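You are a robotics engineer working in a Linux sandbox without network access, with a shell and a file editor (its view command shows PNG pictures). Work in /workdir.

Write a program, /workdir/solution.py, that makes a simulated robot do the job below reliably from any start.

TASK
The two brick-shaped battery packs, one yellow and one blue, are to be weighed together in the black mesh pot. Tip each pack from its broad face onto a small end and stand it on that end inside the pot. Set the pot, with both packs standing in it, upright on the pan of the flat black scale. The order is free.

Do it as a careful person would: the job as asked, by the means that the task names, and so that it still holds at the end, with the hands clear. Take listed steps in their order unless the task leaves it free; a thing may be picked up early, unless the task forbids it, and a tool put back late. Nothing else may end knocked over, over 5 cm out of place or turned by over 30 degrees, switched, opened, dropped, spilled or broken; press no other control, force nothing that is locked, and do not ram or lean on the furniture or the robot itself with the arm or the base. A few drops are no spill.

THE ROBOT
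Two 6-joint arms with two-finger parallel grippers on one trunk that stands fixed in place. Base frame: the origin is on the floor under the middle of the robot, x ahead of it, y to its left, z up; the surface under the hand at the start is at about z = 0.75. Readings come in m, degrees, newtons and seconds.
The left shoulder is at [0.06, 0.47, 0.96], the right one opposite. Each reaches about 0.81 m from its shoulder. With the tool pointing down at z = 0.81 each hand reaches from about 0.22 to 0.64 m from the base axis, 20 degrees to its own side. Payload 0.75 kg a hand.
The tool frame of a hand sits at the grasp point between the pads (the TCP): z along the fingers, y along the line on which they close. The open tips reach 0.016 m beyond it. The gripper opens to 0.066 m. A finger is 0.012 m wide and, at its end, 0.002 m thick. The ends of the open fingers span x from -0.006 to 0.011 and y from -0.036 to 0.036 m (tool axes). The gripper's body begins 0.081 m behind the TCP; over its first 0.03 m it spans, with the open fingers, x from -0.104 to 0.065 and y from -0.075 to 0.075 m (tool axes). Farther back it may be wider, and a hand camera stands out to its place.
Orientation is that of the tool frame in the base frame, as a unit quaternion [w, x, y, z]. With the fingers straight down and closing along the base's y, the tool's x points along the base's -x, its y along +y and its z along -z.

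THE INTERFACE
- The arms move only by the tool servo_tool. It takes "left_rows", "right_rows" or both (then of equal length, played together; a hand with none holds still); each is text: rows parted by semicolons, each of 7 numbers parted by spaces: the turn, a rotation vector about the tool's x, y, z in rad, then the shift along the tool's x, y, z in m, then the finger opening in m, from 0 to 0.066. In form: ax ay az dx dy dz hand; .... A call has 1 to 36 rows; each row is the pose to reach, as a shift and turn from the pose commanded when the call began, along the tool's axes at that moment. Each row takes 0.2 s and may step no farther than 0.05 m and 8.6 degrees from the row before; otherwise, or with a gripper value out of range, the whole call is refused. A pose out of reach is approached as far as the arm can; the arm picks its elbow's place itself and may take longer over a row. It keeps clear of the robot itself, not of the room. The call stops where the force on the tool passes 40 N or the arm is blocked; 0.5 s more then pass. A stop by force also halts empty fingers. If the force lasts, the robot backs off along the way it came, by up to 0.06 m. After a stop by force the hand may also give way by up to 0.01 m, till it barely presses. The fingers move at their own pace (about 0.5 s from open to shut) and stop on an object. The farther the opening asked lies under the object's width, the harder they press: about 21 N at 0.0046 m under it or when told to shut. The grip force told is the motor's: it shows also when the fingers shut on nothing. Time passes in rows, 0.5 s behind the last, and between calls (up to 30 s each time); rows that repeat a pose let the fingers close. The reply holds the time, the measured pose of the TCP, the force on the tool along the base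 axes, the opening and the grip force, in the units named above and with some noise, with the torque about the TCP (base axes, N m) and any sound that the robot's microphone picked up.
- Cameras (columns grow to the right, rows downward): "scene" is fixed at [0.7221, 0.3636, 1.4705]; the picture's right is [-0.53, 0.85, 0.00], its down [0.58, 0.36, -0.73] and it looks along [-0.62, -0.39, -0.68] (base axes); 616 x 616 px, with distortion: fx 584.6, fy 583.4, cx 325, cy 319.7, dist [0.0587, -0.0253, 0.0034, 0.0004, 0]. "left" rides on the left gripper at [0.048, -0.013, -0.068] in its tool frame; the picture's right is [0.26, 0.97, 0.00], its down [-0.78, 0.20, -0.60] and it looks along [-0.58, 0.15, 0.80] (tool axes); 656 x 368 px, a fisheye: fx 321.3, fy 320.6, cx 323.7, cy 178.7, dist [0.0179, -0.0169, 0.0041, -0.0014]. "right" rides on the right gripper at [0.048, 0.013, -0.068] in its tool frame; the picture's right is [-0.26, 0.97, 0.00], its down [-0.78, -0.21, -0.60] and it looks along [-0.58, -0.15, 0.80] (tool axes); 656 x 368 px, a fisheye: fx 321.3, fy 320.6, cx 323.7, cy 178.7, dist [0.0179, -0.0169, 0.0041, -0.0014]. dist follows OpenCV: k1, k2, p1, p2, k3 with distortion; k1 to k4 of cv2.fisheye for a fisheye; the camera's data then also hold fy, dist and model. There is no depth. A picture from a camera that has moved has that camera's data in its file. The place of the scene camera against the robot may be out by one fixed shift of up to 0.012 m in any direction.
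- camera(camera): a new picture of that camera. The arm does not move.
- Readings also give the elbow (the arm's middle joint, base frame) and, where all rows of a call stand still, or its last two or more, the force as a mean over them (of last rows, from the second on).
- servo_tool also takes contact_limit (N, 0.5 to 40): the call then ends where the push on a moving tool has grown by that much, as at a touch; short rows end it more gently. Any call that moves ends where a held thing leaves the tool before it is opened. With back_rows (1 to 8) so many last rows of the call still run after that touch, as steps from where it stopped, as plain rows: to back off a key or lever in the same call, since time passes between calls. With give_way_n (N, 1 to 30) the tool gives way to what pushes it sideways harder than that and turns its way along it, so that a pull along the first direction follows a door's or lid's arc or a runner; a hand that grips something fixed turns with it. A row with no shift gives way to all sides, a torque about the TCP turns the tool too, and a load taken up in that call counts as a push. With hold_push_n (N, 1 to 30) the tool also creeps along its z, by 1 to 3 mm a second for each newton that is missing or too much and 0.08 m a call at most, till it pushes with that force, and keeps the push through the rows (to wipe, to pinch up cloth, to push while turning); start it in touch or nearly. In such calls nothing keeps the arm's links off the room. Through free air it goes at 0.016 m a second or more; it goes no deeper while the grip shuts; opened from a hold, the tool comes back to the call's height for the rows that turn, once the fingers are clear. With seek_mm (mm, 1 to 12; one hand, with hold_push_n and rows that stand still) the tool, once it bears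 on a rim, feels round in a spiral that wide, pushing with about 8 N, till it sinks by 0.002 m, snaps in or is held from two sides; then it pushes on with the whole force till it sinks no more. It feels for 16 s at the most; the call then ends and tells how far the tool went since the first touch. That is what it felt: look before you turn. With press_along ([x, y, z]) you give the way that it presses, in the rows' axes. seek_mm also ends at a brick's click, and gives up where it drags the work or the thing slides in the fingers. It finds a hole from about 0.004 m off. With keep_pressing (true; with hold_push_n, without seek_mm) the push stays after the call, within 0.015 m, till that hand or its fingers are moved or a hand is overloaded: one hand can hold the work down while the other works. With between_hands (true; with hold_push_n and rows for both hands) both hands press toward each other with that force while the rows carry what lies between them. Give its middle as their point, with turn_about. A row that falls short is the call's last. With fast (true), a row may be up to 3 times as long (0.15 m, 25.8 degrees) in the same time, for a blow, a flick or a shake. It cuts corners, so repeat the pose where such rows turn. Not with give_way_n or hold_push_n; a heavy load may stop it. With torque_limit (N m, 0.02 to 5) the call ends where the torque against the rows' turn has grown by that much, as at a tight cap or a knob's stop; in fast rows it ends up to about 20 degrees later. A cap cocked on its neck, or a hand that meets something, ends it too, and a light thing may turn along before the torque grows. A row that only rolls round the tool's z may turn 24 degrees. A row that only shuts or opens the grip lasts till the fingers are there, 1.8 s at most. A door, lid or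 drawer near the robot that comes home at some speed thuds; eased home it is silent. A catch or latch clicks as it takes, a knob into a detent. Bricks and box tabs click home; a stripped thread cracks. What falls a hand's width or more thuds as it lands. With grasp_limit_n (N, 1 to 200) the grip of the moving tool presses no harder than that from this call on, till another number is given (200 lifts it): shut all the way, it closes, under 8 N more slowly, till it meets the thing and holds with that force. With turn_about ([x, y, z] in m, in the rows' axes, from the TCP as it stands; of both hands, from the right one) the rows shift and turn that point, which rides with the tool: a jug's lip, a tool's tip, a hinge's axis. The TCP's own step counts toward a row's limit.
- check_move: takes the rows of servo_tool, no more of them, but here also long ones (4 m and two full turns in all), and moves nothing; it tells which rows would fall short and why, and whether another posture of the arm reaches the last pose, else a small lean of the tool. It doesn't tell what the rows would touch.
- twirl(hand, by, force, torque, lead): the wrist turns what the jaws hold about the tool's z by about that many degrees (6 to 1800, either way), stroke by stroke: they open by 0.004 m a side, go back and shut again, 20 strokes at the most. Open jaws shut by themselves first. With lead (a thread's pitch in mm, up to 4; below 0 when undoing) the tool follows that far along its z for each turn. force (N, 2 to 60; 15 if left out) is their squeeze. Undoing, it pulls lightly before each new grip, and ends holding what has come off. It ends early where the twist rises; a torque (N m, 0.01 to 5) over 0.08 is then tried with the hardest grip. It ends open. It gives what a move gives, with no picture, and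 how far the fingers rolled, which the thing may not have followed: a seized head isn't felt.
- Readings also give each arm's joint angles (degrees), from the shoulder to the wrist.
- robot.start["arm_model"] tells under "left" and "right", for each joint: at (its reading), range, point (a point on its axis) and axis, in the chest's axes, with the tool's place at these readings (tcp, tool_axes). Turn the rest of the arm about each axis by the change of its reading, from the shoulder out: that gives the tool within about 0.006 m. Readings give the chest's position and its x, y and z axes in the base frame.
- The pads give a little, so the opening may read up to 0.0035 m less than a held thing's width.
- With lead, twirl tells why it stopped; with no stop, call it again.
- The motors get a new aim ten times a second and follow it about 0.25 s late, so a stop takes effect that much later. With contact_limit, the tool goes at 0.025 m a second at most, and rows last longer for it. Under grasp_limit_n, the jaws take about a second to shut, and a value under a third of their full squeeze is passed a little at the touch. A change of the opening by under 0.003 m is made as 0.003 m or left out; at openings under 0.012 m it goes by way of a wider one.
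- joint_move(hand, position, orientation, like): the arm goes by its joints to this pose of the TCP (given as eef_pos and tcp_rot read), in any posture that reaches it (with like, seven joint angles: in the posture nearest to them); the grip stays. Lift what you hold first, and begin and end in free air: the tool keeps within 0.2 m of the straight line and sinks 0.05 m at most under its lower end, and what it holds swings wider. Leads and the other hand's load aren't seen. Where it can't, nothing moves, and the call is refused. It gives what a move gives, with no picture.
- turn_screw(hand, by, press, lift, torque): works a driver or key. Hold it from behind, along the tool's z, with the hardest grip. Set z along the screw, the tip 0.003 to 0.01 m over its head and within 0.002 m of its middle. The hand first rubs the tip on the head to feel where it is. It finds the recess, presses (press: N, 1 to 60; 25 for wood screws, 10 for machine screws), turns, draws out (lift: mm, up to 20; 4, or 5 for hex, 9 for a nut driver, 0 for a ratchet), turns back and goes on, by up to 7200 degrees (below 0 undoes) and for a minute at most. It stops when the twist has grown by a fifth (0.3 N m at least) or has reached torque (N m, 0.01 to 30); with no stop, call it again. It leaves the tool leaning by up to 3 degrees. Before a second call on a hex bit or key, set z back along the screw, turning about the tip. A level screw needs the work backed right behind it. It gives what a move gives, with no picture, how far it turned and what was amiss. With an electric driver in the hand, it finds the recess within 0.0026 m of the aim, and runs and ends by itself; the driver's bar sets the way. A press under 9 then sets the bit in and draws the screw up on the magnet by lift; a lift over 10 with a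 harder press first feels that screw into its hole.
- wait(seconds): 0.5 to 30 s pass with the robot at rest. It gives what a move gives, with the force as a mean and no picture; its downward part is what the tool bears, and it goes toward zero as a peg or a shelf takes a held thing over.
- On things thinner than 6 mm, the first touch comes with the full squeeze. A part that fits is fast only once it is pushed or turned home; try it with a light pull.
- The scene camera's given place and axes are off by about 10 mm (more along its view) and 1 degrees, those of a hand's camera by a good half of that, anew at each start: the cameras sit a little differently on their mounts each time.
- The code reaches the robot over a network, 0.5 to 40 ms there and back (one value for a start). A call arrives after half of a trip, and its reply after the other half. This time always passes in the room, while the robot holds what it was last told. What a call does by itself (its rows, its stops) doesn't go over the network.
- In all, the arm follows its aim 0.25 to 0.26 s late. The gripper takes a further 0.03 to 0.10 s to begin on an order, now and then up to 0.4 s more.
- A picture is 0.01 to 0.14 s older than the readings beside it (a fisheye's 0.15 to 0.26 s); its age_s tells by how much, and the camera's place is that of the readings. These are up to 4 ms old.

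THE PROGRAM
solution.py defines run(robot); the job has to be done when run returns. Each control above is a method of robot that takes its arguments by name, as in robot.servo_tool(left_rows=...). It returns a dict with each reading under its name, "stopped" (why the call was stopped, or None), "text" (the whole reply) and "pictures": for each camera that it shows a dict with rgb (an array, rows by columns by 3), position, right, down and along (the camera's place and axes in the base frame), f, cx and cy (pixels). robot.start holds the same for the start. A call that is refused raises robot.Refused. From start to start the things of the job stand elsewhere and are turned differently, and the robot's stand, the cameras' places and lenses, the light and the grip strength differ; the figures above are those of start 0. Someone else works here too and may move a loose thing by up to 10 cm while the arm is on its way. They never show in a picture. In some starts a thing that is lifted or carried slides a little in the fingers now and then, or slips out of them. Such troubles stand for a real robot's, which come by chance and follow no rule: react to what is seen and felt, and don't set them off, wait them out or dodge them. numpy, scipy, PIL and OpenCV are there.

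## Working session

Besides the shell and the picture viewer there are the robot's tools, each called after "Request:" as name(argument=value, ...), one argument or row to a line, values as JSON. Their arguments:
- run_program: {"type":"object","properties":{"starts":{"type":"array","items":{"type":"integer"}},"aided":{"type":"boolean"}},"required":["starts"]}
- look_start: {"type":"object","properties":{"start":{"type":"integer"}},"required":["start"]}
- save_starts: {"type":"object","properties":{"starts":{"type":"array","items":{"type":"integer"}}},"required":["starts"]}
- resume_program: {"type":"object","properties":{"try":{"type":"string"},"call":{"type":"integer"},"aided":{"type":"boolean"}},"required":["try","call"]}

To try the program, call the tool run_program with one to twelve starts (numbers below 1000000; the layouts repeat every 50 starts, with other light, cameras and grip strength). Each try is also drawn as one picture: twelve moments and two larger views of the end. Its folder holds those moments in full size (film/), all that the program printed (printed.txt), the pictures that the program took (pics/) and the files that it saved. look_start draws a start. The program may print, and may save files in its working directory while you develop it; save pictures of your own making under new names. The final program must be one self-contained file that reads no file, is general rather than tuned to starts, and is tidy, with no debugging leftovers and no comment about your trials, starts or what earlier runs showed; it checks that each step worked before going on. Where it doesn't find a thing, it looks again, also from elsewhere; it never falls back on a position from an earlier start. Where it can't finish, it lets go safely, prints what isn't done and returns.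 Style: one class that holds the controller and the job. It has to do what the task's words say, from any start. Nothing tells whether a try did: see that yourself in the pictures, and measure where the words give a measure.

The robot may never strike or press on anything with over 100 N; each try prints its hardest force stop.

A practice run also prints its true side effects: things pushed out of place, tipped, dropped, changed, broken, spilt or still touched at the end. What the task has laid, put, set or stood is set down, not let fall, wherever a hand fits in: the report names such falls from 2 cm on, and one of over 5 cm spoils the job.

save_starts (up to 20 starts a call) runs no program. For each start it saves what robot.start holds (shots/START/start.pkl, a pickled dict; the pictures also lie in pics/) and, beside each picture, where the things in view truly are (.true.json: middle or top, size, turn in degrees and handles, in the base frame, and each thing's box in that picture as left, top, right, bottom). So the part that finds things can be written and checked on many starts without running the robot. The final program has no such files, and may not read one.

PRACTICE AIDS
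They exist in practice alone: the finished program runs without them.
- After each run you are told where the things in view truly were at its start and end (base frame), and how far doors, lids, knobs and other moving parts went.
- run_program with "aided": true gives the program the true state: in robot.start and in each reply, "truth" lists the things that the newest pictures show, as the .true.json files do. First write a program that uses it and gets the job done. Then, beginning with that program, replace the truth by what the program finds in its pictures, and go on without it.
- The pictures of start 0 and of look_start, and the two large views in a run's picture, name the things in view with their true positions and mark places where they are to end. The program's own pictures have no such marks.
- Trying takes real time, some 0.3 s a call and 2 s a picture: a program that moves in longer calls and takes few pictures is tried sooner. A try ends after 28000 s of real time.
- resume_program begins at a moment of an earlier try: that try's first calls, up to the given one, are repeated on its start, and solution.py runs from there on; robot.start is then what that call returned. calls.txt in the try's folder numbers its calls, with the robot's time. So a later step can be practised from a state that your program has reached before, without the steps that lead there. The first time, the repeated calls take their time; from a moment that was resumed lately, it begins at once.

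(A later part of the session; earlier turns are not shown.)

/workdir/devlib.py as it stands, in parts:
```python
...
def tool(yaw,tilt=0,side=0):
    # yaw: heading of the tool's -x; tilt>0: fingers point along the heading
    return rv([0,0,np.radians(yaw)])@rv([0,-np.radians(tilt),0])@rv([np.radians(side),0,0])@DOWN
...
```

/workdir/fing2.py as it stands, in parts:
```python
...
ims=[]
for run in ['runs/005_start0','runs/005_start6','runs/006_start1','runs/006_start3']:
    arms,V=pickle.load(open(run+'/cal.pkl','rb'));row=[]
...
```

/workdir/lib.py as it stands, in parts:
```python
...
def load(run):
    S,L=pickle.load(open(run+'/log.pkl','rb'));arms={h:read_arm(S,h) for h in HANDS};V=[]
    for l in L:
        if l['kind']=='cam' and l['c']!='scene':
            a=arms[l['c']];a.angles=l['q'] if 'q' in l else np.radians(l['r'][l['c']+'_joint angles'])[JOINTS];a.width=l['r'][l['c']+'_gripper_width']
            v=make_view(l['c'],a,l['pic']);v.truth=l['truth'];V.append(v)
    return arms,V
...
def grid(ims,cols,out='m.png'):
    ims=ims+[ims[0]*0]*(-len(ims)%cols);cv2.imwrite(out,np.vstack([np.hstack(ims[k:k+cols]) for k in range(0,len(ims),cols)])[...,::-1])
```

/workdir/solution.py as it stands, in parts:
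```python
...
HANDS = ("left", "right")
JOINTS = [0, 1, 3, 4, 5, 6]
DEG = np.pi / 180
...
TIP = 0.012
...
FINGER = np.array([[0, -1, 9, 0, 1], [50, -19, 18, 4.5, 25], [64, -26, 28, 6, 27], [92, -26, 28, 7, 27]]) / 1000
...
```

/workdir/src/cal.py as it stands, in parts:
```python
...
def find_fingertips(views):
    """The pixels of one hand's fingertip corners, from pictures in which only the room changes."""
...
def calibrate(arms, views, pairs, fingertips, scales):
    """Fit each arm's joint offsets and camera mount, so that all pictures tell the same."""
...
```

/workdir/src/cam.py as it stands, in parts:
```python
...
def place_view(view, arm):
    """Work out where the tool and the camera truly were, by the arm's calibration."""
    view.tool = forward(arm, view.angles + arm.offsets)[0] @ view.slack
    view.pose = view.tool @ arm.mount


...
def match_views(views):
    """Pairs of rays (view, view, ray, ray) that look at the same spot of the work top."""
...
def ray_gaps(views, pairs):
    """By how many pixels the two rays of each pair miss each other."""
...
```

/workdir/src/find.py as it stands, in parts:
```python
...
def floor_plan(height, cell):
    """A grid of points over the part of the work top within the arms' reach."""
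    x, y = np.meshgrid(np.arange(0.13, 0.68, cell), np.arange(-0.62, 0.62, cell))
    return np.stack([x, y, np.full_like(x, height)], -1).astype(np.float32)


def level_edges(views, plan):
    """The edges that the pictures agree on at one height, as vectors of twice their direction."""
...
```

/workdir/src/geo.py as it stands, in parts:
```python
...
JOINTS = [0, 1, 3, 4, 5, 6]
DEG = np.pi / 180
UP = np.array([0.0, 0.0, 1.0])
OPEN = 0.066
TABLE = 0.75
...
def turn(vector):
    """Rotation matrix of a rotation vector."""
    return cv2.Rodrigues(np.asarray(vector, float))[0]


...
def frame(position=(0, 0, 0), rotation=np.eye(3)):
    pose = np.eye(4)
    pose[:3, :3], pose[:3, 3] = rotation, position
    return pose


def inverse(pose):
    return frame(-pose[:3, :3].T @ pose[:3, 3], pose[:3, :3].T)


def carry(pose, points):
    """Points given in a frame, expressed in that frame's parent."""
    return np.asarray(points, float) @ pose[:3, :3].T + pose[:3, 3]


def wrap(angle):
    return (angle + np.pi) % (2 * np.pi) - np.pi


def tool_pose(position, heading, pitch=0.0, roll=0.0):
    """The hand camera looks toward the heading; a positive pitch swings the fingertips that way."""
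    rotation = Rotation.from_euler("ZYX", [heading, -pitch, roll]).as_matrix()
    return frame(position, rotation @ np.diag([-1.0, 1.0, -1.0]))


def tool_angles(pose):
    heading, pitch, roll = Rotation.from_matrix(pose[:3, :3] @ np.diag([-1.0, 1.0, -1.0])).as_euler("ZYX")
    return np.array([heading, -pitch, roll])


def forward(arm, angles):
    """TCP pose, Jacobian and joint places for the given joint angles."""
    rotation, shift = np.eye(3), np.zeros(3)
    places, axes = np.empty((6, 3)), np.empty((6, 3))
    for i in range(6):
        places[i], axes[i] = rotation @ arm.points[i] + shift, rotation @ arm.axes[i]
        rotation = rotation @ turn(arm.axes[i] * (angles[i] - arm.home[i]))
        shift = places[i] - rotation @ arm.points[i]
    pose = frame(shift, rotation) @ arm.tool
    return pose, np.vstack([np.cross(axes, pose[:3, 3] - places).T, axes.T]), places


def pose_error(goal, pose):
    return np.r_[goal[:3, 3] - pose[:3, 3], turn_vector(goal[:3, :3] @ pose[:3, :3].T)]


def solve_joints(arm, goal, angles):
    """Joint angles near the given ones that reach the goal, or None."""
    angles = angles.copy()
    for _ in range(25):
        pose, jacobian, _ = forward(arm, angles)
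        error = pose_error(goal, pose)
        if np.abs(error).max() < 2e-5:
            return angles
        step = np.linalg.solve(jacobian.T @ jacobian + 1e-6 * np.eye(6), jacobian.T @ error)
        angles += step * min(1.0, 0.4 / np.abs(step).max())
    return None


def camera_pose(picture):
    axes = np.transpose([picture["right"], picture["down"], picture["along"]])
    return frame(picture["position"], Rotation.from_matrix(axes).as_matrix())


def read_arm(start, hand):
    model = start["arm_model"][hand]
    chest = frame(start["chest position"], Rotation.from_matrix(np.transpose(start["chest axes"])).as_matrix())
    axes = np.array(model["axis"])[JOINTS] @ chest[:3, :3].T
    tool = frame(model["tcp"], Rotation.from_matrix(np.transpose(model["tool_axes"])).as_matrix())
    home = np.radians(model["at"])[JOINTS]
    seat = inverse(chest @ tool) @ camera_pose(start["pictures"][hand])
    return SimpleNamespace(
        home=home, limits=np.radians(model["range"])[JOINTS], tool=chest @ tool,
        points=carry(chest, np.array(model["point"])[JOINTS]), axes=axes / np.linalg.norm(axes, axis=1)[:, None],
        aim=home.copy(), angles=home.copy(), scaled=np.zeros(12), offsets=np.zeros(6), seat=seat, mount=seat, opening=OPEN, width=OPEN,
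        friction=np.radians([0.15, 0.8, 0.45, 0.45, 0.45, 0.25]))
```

View /workdir/m.png

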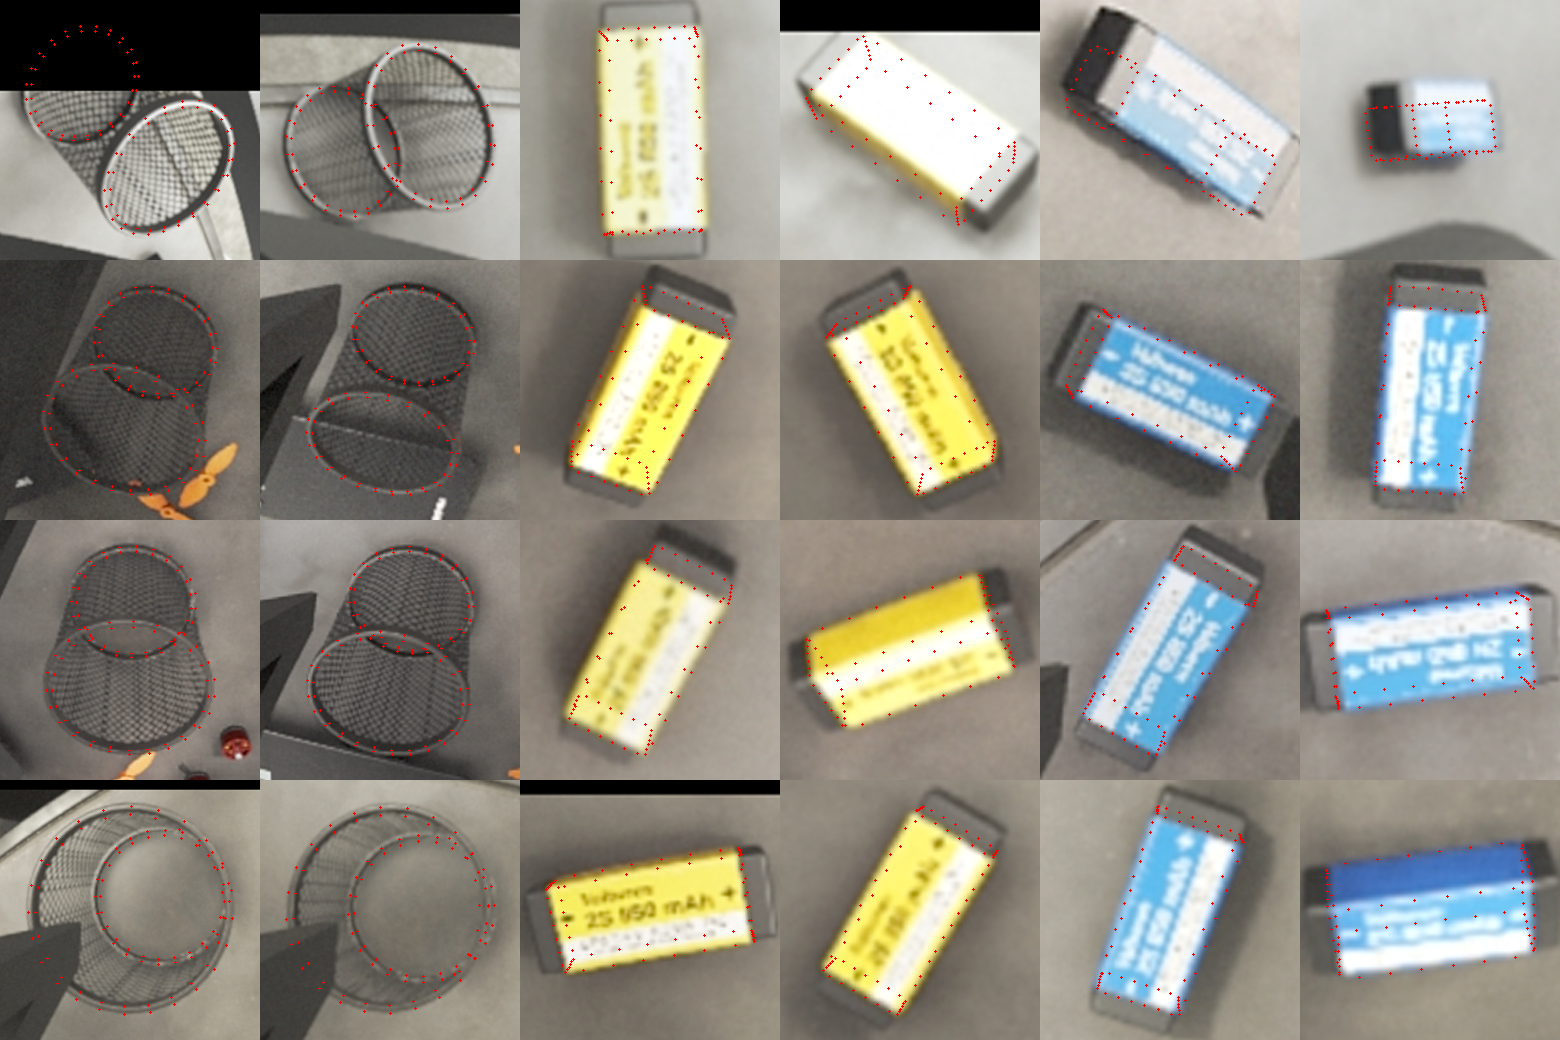

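```bash
cd /workdir; cat > g1.py <<'E'
from lib import *
R=.0372
for across,wide in((.02,.026),(.026,.02)):
  for pitch in(-30,-25,-20,-15,-10,15,20,25):
    for depth in(.008,.011,.014):
        row=[]
        for off in(.014,.017,.02):
            T=tool_pose((0,0,0),0,pitch*DEG);tip=carry(T,(.004,0,TIP));T[:3,3]=np.array([np.sign(pitch)*off,0,.074-depth])-tip
            s=np.linspace(0,.09,300);lv=[np.interp(s,FINGER[:,0],c) for c in FINGER.T]
            P=np.array([[(x,across/2+.002+o,TIP-b) for x in(l,h)] for b,l,h,i,o in zip(*lv)]).reshape(-1,3);W=carry(T,P);W=W[W[:,2]<.098]
            row.append((R-np.hypot(W[:,0],W[:,1]).max())*1000)
        print(across,pitch,depth,np.array(row),'wall',np.array([R-np.hypot(o+wide/2,across/2) for o in(.014,.017,.02)])*1000)
E
python g1.py | head -33
```

```text
0.02 -30 0.008 [-11.21  -9.33  -7.58] wall [8.41 5.58 2.72]
0.02 -30 0.011 [-14.71 -12.7  -10.79] wall [8.41 5.58 2.72]
0.02 -30 0.014 [-18.37 -16.24 -14.2 ] wall [8.41 5.58 2.72]
0.02 -25 0.008 [-5.17 -3.52 -2.03] wall [8.41 5.58 2.72]
0.02 -25 0.011 [-8.41 -6.68 -5.09] wall [8.41 5.58 2.72]
0.02 -25 0.014 [-11.33  -9.48  -7.76] wall [8.41 5.58 2.72]
0.02 -20 0.008 [-0.58  0.82  2.01] wall [8.41 5.58 2.72]
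0.02 -20 0.011 [-3.32 -1.84 -0.53] wall [8.41 5.58 2.72]
0.02 -20 0.014 [-6.1  -4.54 -3.14] wall [8.41 5.58 2.72]
0.02 -15 0.008 [3.07 3.66 1.85] wall [8.41 5.58 2.72]
0.02 -15 0.011 [0.57 1.78 0.87] wall [8.41 5.58 2.72]
0.02 -15 0.014 [-1.75 -0.46 -0.14] wall [8.41 5.58 2.72]
0.02 -10 0.008 [ 3.68  1.89 -0.06] wall [8.41 5.58 2.72]
0.02 -10 0.011 [ 2.47  0.74 -1.15] wall [8.41 5.58 2.72]
0.02 -10 0.014 [ 1.25 -0.42 -2.26] wall [8.41 5.58 2.72]
0.02 15 0.008 [ 2.85  0.91 -1.18] wall [8.41 5.58 2.72]
0.02 15 0.011 [ 1.68 -0.23 -2.27] wall [8.41 5.58 2.72]
0.02 15 0.014 [ 0.36 -1.5  -3.49] wall [8.41 5.58 2.72]
0.02 20 0.008 [4.22 2.95 0.99] wall [8.41 5.58 2.72]
0.02 20 0.011 [ 2.17  1.83 -0.08] wall [8.41 5.58 2.72]
0.02 20 0.014 [-0.11  0.79 -1.06] wall [8.41 5.58 2.72]
0.02 25 0.008 [1.47 2.58 2.91] wall [8.41 5.58 2.72]
0.02 25 0.011 [-0.99  0.22  1.21] wall [8.41 5.58 2.72]
0.02 25 0.014 [-3.49 -2.2  -1.1 ] wall [8.41 5.58 2.72]
0.026 -30 0.008 [-13.54 -11.75 -10.09] wall [9.91 7.23 4.5 ]
0.026 -30 0.011 [-16.93 -15.01 -13.18] wall [9.91 7.23 4.5 ]
0.026 -30 0.014 [-20.49 -18.44 -16.48] wall [9.91 7.23 4.5 ]
0.026 -25 0.008 [-7.65 -6.1  -4.7 ] wall [9.91 7.23 4.5 ]
0.026 -25 0.011 [-10.84  -9.21  -7.71] wall [9.91 7.23 4.5 ]
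0.026 -25 0.014 [-13.68 -11.92 -10.29] wall [9.91 7.23 4.5 ]
0.026 -20 0.008 [-3.21 -1.91 -0.8 ] wall [9.91 7.23 4.5 ]
0.026 -20 0.011 [-5.91 -4.51 -3.29] wall [9.91 7.23 4.5 ]
0.026 -20 0.014 [-8.64 -7.17 -5.85] wall [9.91 7.23 4.5 ]
```

```bash
cd /workdir; python - <<'E'
import pickle,numpy as np
S=pickle.load(open('shots/0/start.pkl','rb'));print(S['arm_model']['left']);print(S['left_eef_pos'],S['left_tcp_rot'],type(S['left_eef_pos']));print(S['text'][:900] if 'text' in S else S.keys())
E
cat runs/008_start3/printed.txt | head
```

```text
{'at': [51.06, 12.57, 0.0, 74.5, 0.08, 93.64, 50.98], 'range': [[-175.0, 175.0], [-104.0, 70.0], [0.0, 0.0], [2.0, 178.0], [-175.0, 175.0], [-105.0, 126.0], [-175.0, 175.0]], 'point': [[0.06, 0.47, -0.0481], [0.06, 0.47, 0.0], [0.06, 0.47, 0.0], [0.1376, 0.374, 0.2799], [0.2631, 0.2187, 0.2901], [0.3259, 0.141, 0.2952], [0.325, 0.1419, 0.1905]], 'axis': [[0.0, 0.0, -1.0], [0.7778, 0.6285, 0.0], [0.0, 0.0, 0.0], [0.7778, 0.6285, 0.0], [-0.6277, 0.7768, -0.0512], [0.7778, 0.6285, -0.0014], [0.0089, -0.0087, 0.9999]], 'slides': [False, False, False, False, False, False, False], 'tcp': [0.3242, 0.1427, 0.0955], 'tool_axes': [[-1.0, 0.0005, 0.0081], [0.0006, 1.0, 0.0087], [-0.0081, 0.0087, -0.9999]]}
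[0.3241, 0.1428, 1.0555] [-0.004, 0.0, 1.0, 0.004] <class 'list'>
time_s: 0.0
left_eef_pos: [0.3241, 0.1428, 1.0555]
left_tcp_rot: [-0.004, 0.0, 1.0, 0.004]
left_contact_force: [-1.0, 0.3, -1.2]
left_moment: [-0.02, -0.07, -0.02]
left_gripper_width: 0.0659
left_grasp_force: 0.0
left_joint angles: [51.1, 12.6, 0.0, 74.5, 0.1, 93.6, 51.0]
left_elbow: [0.138, 0.3739, 1.2401]
right_eef_pos: [0.3367, -0.1099, 0.9967]
right_tcp_rot: [-0.003, 0.002, 1.0, -0.005]
right_contact_force: [-0.5, -0.3, -0.3]
right_moment: [0.01, 0.02, 0.0]
right_gripper_width: 0.0659
right_grasp_force: 0.1
right_joint angles: [52.5, 19.8, 0.0, 75.1, 0.0, 85.8, 52.8]
right_elbow: [0.1561, -0.3449, 1.2218]
chest position: [-0.0002, 0.0, 0.96]
chest axes: [[1.0, -0.0002, 0.0], [0.0002, 1.0, 0.0], [0.0, 0.0, 1.0]]
```

```bash
cd /workdir; cat > c6.py <<'E'
from lib import *
for run in ['runs/008_start3','runs/008_start8']:
    S,L=pickle.load(open(run+'/log.pkl','rb'));arms={h:read_arm(S,h) for h in HANDS};print(S['chest position'],S['chest axes'],L[-1]['r']['chest position'],L[-1]['pic']['position'],L[-1]['pic']['right'])
    for h in HANDS:
        a=arms[h];D=[]
        for l in [l for l in L if l['kind']=='cam' and l['c']==h][1::2]:
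            P=forward(a,np.radians(l['r'][h+'_joint angles'])[JOINTS])[0];C=camera_pose(l['pic'])@inverse(a.seat);e=l['r'][h+'_eef_pos']
            D.append(np.r_[e-P[:3,3],C[:3,3]-e,pose_error(C,P)[3:]/DEG/1000]*1000)
        print(h,np.mean(D,0),np.std(D,0))
E
python c6.py
```

```text
[0.0001, -0.0, 0.96] [[1.0, 0.0, 0.0], [0.0, 1.0, 0.0], [0.0, 0.0, 1.0]] [0.0001, -0.0, 0.96] [ 0.26 -0.29  1.06] [ 0.25  0.97 -0.04]
left [-0.24  0.01 -0.1   0.15  0.59  0.04  0.01 -0.   -0.02] [0.18 0.22 0.13 0.49 0.56 0.21 0.03 0.05 0.05]
right [-0.21  0.03 -0.09 -0.29  0.24 -0.11 -0.02  0.    0.02] [0.22 0.15 0.18 0.36 0.51 0.27 0.03 0.04 0.03]
[0.0001, -0.0001, 0.9599] [[1.0, -0.0002, 0.0], [0.0002, 1.0, 0.0], [0.0, 0.0, 1.0]] [0.0001, -0.0001, 0.9599] [ 0.26 -0.29  1.06] [ 0.25  0.97 -0.04]
left [-0.09  0.17  0.12 -0.32  0.14  0.09 -0.03  0.02 -0.01] [0.21 0.2  0.25 0.36 0.33 0.25 0.06 0.05 0.04]
right [-0.08  0.15  0.1  -0.16 -0.24 -0.04 -0.01  0.05 -0.02] [0.25 0.13 0.23 0.36 0.34 0.1  0.05 0.07 0.04]
```

```bash
cd /workdir; cat > c7.py <<'E'
from lib import *
for run in ['runs/008_start3','runs/008_start8']:
    arms,V=pickle.load(open(run+'/cal.pkl','rb'));pairs=match_views(V)
    for k in range(2):
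        F={h:find_fingertips([v for v in V if v.hand==h])[0] for h in HANDS}
        n=calibrate(arms,V,pairs,F,(1.5,1,.7));g=abs(ray_gaps(V,pairs));print(n,np.median(g),g[g<1.5].mean())
        for v in V:v.slack=np.eye(4);place_view(v,arms[v.hand])
E
python c7.py
```

```text
1461 0.2723616959358886 0.31768669244585984
1467 0.2836966687068895 0.32399583502799834
1871 0.25148895202045257 0.2961394081857494
1872 0.29389124190047583 0.31875527554298716
```

```bash
cd /workdir; python - <<'E'
s=open('src/geo.py').read()
a=s.index('def tool_angles');b=s.index('def forward')
s=s[:a]+'''def heading_of(direction):
    return np.arctan2(direction[1], direction[0])


def level(heading):
    return np.array([np.cos(heading), np.sin(heading), 0.0])


def apart(a, b):
    """The level distance between two poses."""
    return np.linalg.norm(a[:2, 3] - b[:2, 3])


def raised(pose, height):
    return frame(UP * height) @ pose


# ---------------------------------------------------------------- the arm's geometry

'''+s[b:]
a=s.index('def solve_joints');b=s.index('def camera_pose')
s=s[:a]+'''def swing(axis, a, b):
    """The angle about an axis that takes one direction to another."""
    return np.arctan2(np.linalg.det([axis, a, b]), a @ b - (a @ axis) * (b @ axis))


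def reach(arm, goal):
    """Joint angles that put the TCP at a pose, with the elbow up and the wrist well bent; None if there are none."""
    axes, (_, shoulder, elbow, _, wrist, _) = arm.axes, arm.points
    target = carry(goal @ inverse(arm.tool), wrist) - shoulder
    upper, fore = elbow - shoulder, wrist - elbow
    cosine = (target @ target - upper @ upper - fore @ fore) / 2 / np.sqrt((upper @ upper) * (fore @ fore))
    if not -0.85 < cosine < 0.9:
        return None
    change = np.zeros(6)
    change[0] = swing(axes[0], upper + fore, target)
    change[2] = np.arccos(cosine) - swing(axes[2], upper, fore)
    waist, bend = turn(axes[0] * change[0]), turn(axes[2] * change[2])
    change[1] = swing(axes[1], upper + bend @ fore, target @ waist)
    rest = (waist @ turn(axes[1] * change[1]) @ bend).T @ goal[:3, :3] @ arm.tool[:3, :3].T
    change[4] = np.arccos(np.clip(axes[3] @ rest @ axes[5], -1, 1)) - swing(axes[4], axes[3], axes[5])
    nod = turn(axes[4] * change[4])
    change[3] = swing(axes[3], nod @ axes[5], rest @ axes[5])
    change[5] = swing(axes[5], axes[4], (turn(axes[3] * change[3]) @ nod).T @ rest @ axes[4])
    angles = wrap(arm.home + change)
    read = angles - arm.offsets
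    inside = (read > arm.limits[:, 0] + 3 * DEG).all() and (read < arm.limits[:, 1] - 3 * DEG).all()
    return angles if inside and angles[4] > 16 * DEG else None


def strain(angles):
    """How awkward a posture is: stretched, folded, or with the wrist near straight or near its stops."""
    if angles is None:
        return np.inf
    _, _, elbow, forearm, wrist, roll = np.abs(angles) / DEG
    excess = np.array([(65 - elbow) / 25, (elbow - 125) / 15, (forearm - 120) / 30,
                       (45 - wrist) / 15, (wrist - 105) / 10, (roll - 140) / 15])
    return (np.maximum(excess, 0) ** 2).sum()


def straight(arm, start, goal):
    """Joint angles along the straight line from a posture to a pose, or None."""
    pose = forward(arm, start)[0]
    error = pose_error(goal, pose)
    shares = np.linspace(0, 1, 2 + int(np.linalg.norm(error[:3]) / 0.01))[1:]
    path = [start] + [reach(arm, frame(pose[:3, 3] + error[:3] * share, turn(error[3:] * share) @ pose[:3, :3]))
                      for share in shares]
    if any(angles is None for angles in path) or np.abs(np.diff(path, axis=0)).max() > 40 * DEG:
        return None
    return np.array(path)


def sweep(arm, start, end):
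    """Joint angles that take the TCP straight from one posture to another while the wrist turns evenly."""
    a, b = forward(arm, start)[0][:3, 3], forward(arm, end)[0][:3, 3]
    shares = np.linspace(0, 1, 2 + int(max(np.linalg.norm(b - a) / 0.015, np.abs(end - start).max() / 0.1)))
    path = start + np.outer(shares, end - start)
    for angles, share in zip(path, shares):
        for _ in range(3):
            pose, jacobian, _ = forward(arm, angles)
            angles[:3] += np.linalg.solve(jacobian[:3, :3], a + (b - a) * share - pose[:3, 3]).clip(-0.3, 0.3)
    return path


def paced(arm, path, step, rows=2):
    """Cut a path into rows that start and end gently and are no longer than the step."""
    poses = [forward(arm, angles)[0] for angles in path]
    moves = np.array([pose_error(b, a) for a, b in zip(poses, poses[1:])])
    effort = np.max([np.linalg.norm(moves[:, :3], axis=1) / step, np.linalg.norm(moves[:, 3:], axis=1) / (6 * DEG),
                     np.abs(np.diff(path, axis=0)).max(1) / (8 * DEG)], axis=0)
    effort = np.r_[0, np.cumsum(effort + 1e-9)]
    ramp = np.arange(1.0, max(rows, int(effort[-1]) + 3) + 1)
    speed = np.minimum(np.minimum(ramp, ramp[::-1]), 3)
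    return np.transpose([np.interp(np.cumsum(speed) / speed.sum() * effort[-1], effort, joint) for joint in path.T])


'''+s[b:]
s=s.replace("friction=np.radians([0.15, 0.8, 0.45, 0.45, 0.45, 0.25]))","load=None)")
s=s.replace("DEG = np.pi / 180\n","DEG = np.pi / 180\nFRICTION = np.radians([0.04, 0.6, 0.28, 0.2, 0.22, 0.08])\n")
open('src/geo.py','w').write(s)
E
cat > t1.py <<'E'
from lib import *
arms,V=pickle.load(open('runs/008_start3/cal.pkl','rb'));r=np.random.default_rng(0)
for h,a in arms.items():
    E=[];t=time.time()
    for k in range(300):
        P=tool_pose(r.uniform([.25,-.4,.8],[.5,.4,1]),r.uniform(-3,3),r.uniform(-.6,1.1));q=reach(a,P)
        if q is not None:E.append(abs(pose_error(P,forward(a,q)[0])))
    print(len(E),np.max(E,0)*1000,time.time()-t)
ims=[]
for run in ['runs/008_start3','runs/008_start8','runs/006_start1','runs/005_start0']:
    arms,V=pickle.load(open(run+'/cal.pkl','rb'));plan=floor_plan(.755,.0025);e=abs(level_edges(V[:30],plan));b=cv2.GaussianBlur(e,(0,0),2)
    o=np.uint8(np.clip(e*300,0,255))[...,None].repeat(3,2);o[...,0][b>.2]=255;o[...,2][b>.3]=255;ims.append(cv2.resize(o,None,fx=1.7,fy=1.7))
grid(ims,4)
E
python t1.py
```

```text
137 [0.11 0.12 0.07 0.   0.   0.  ] 0.05854940414428711
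142 [0.05 0.04 0.04 0.   0.   0.  ] 0.05289578437805176
```

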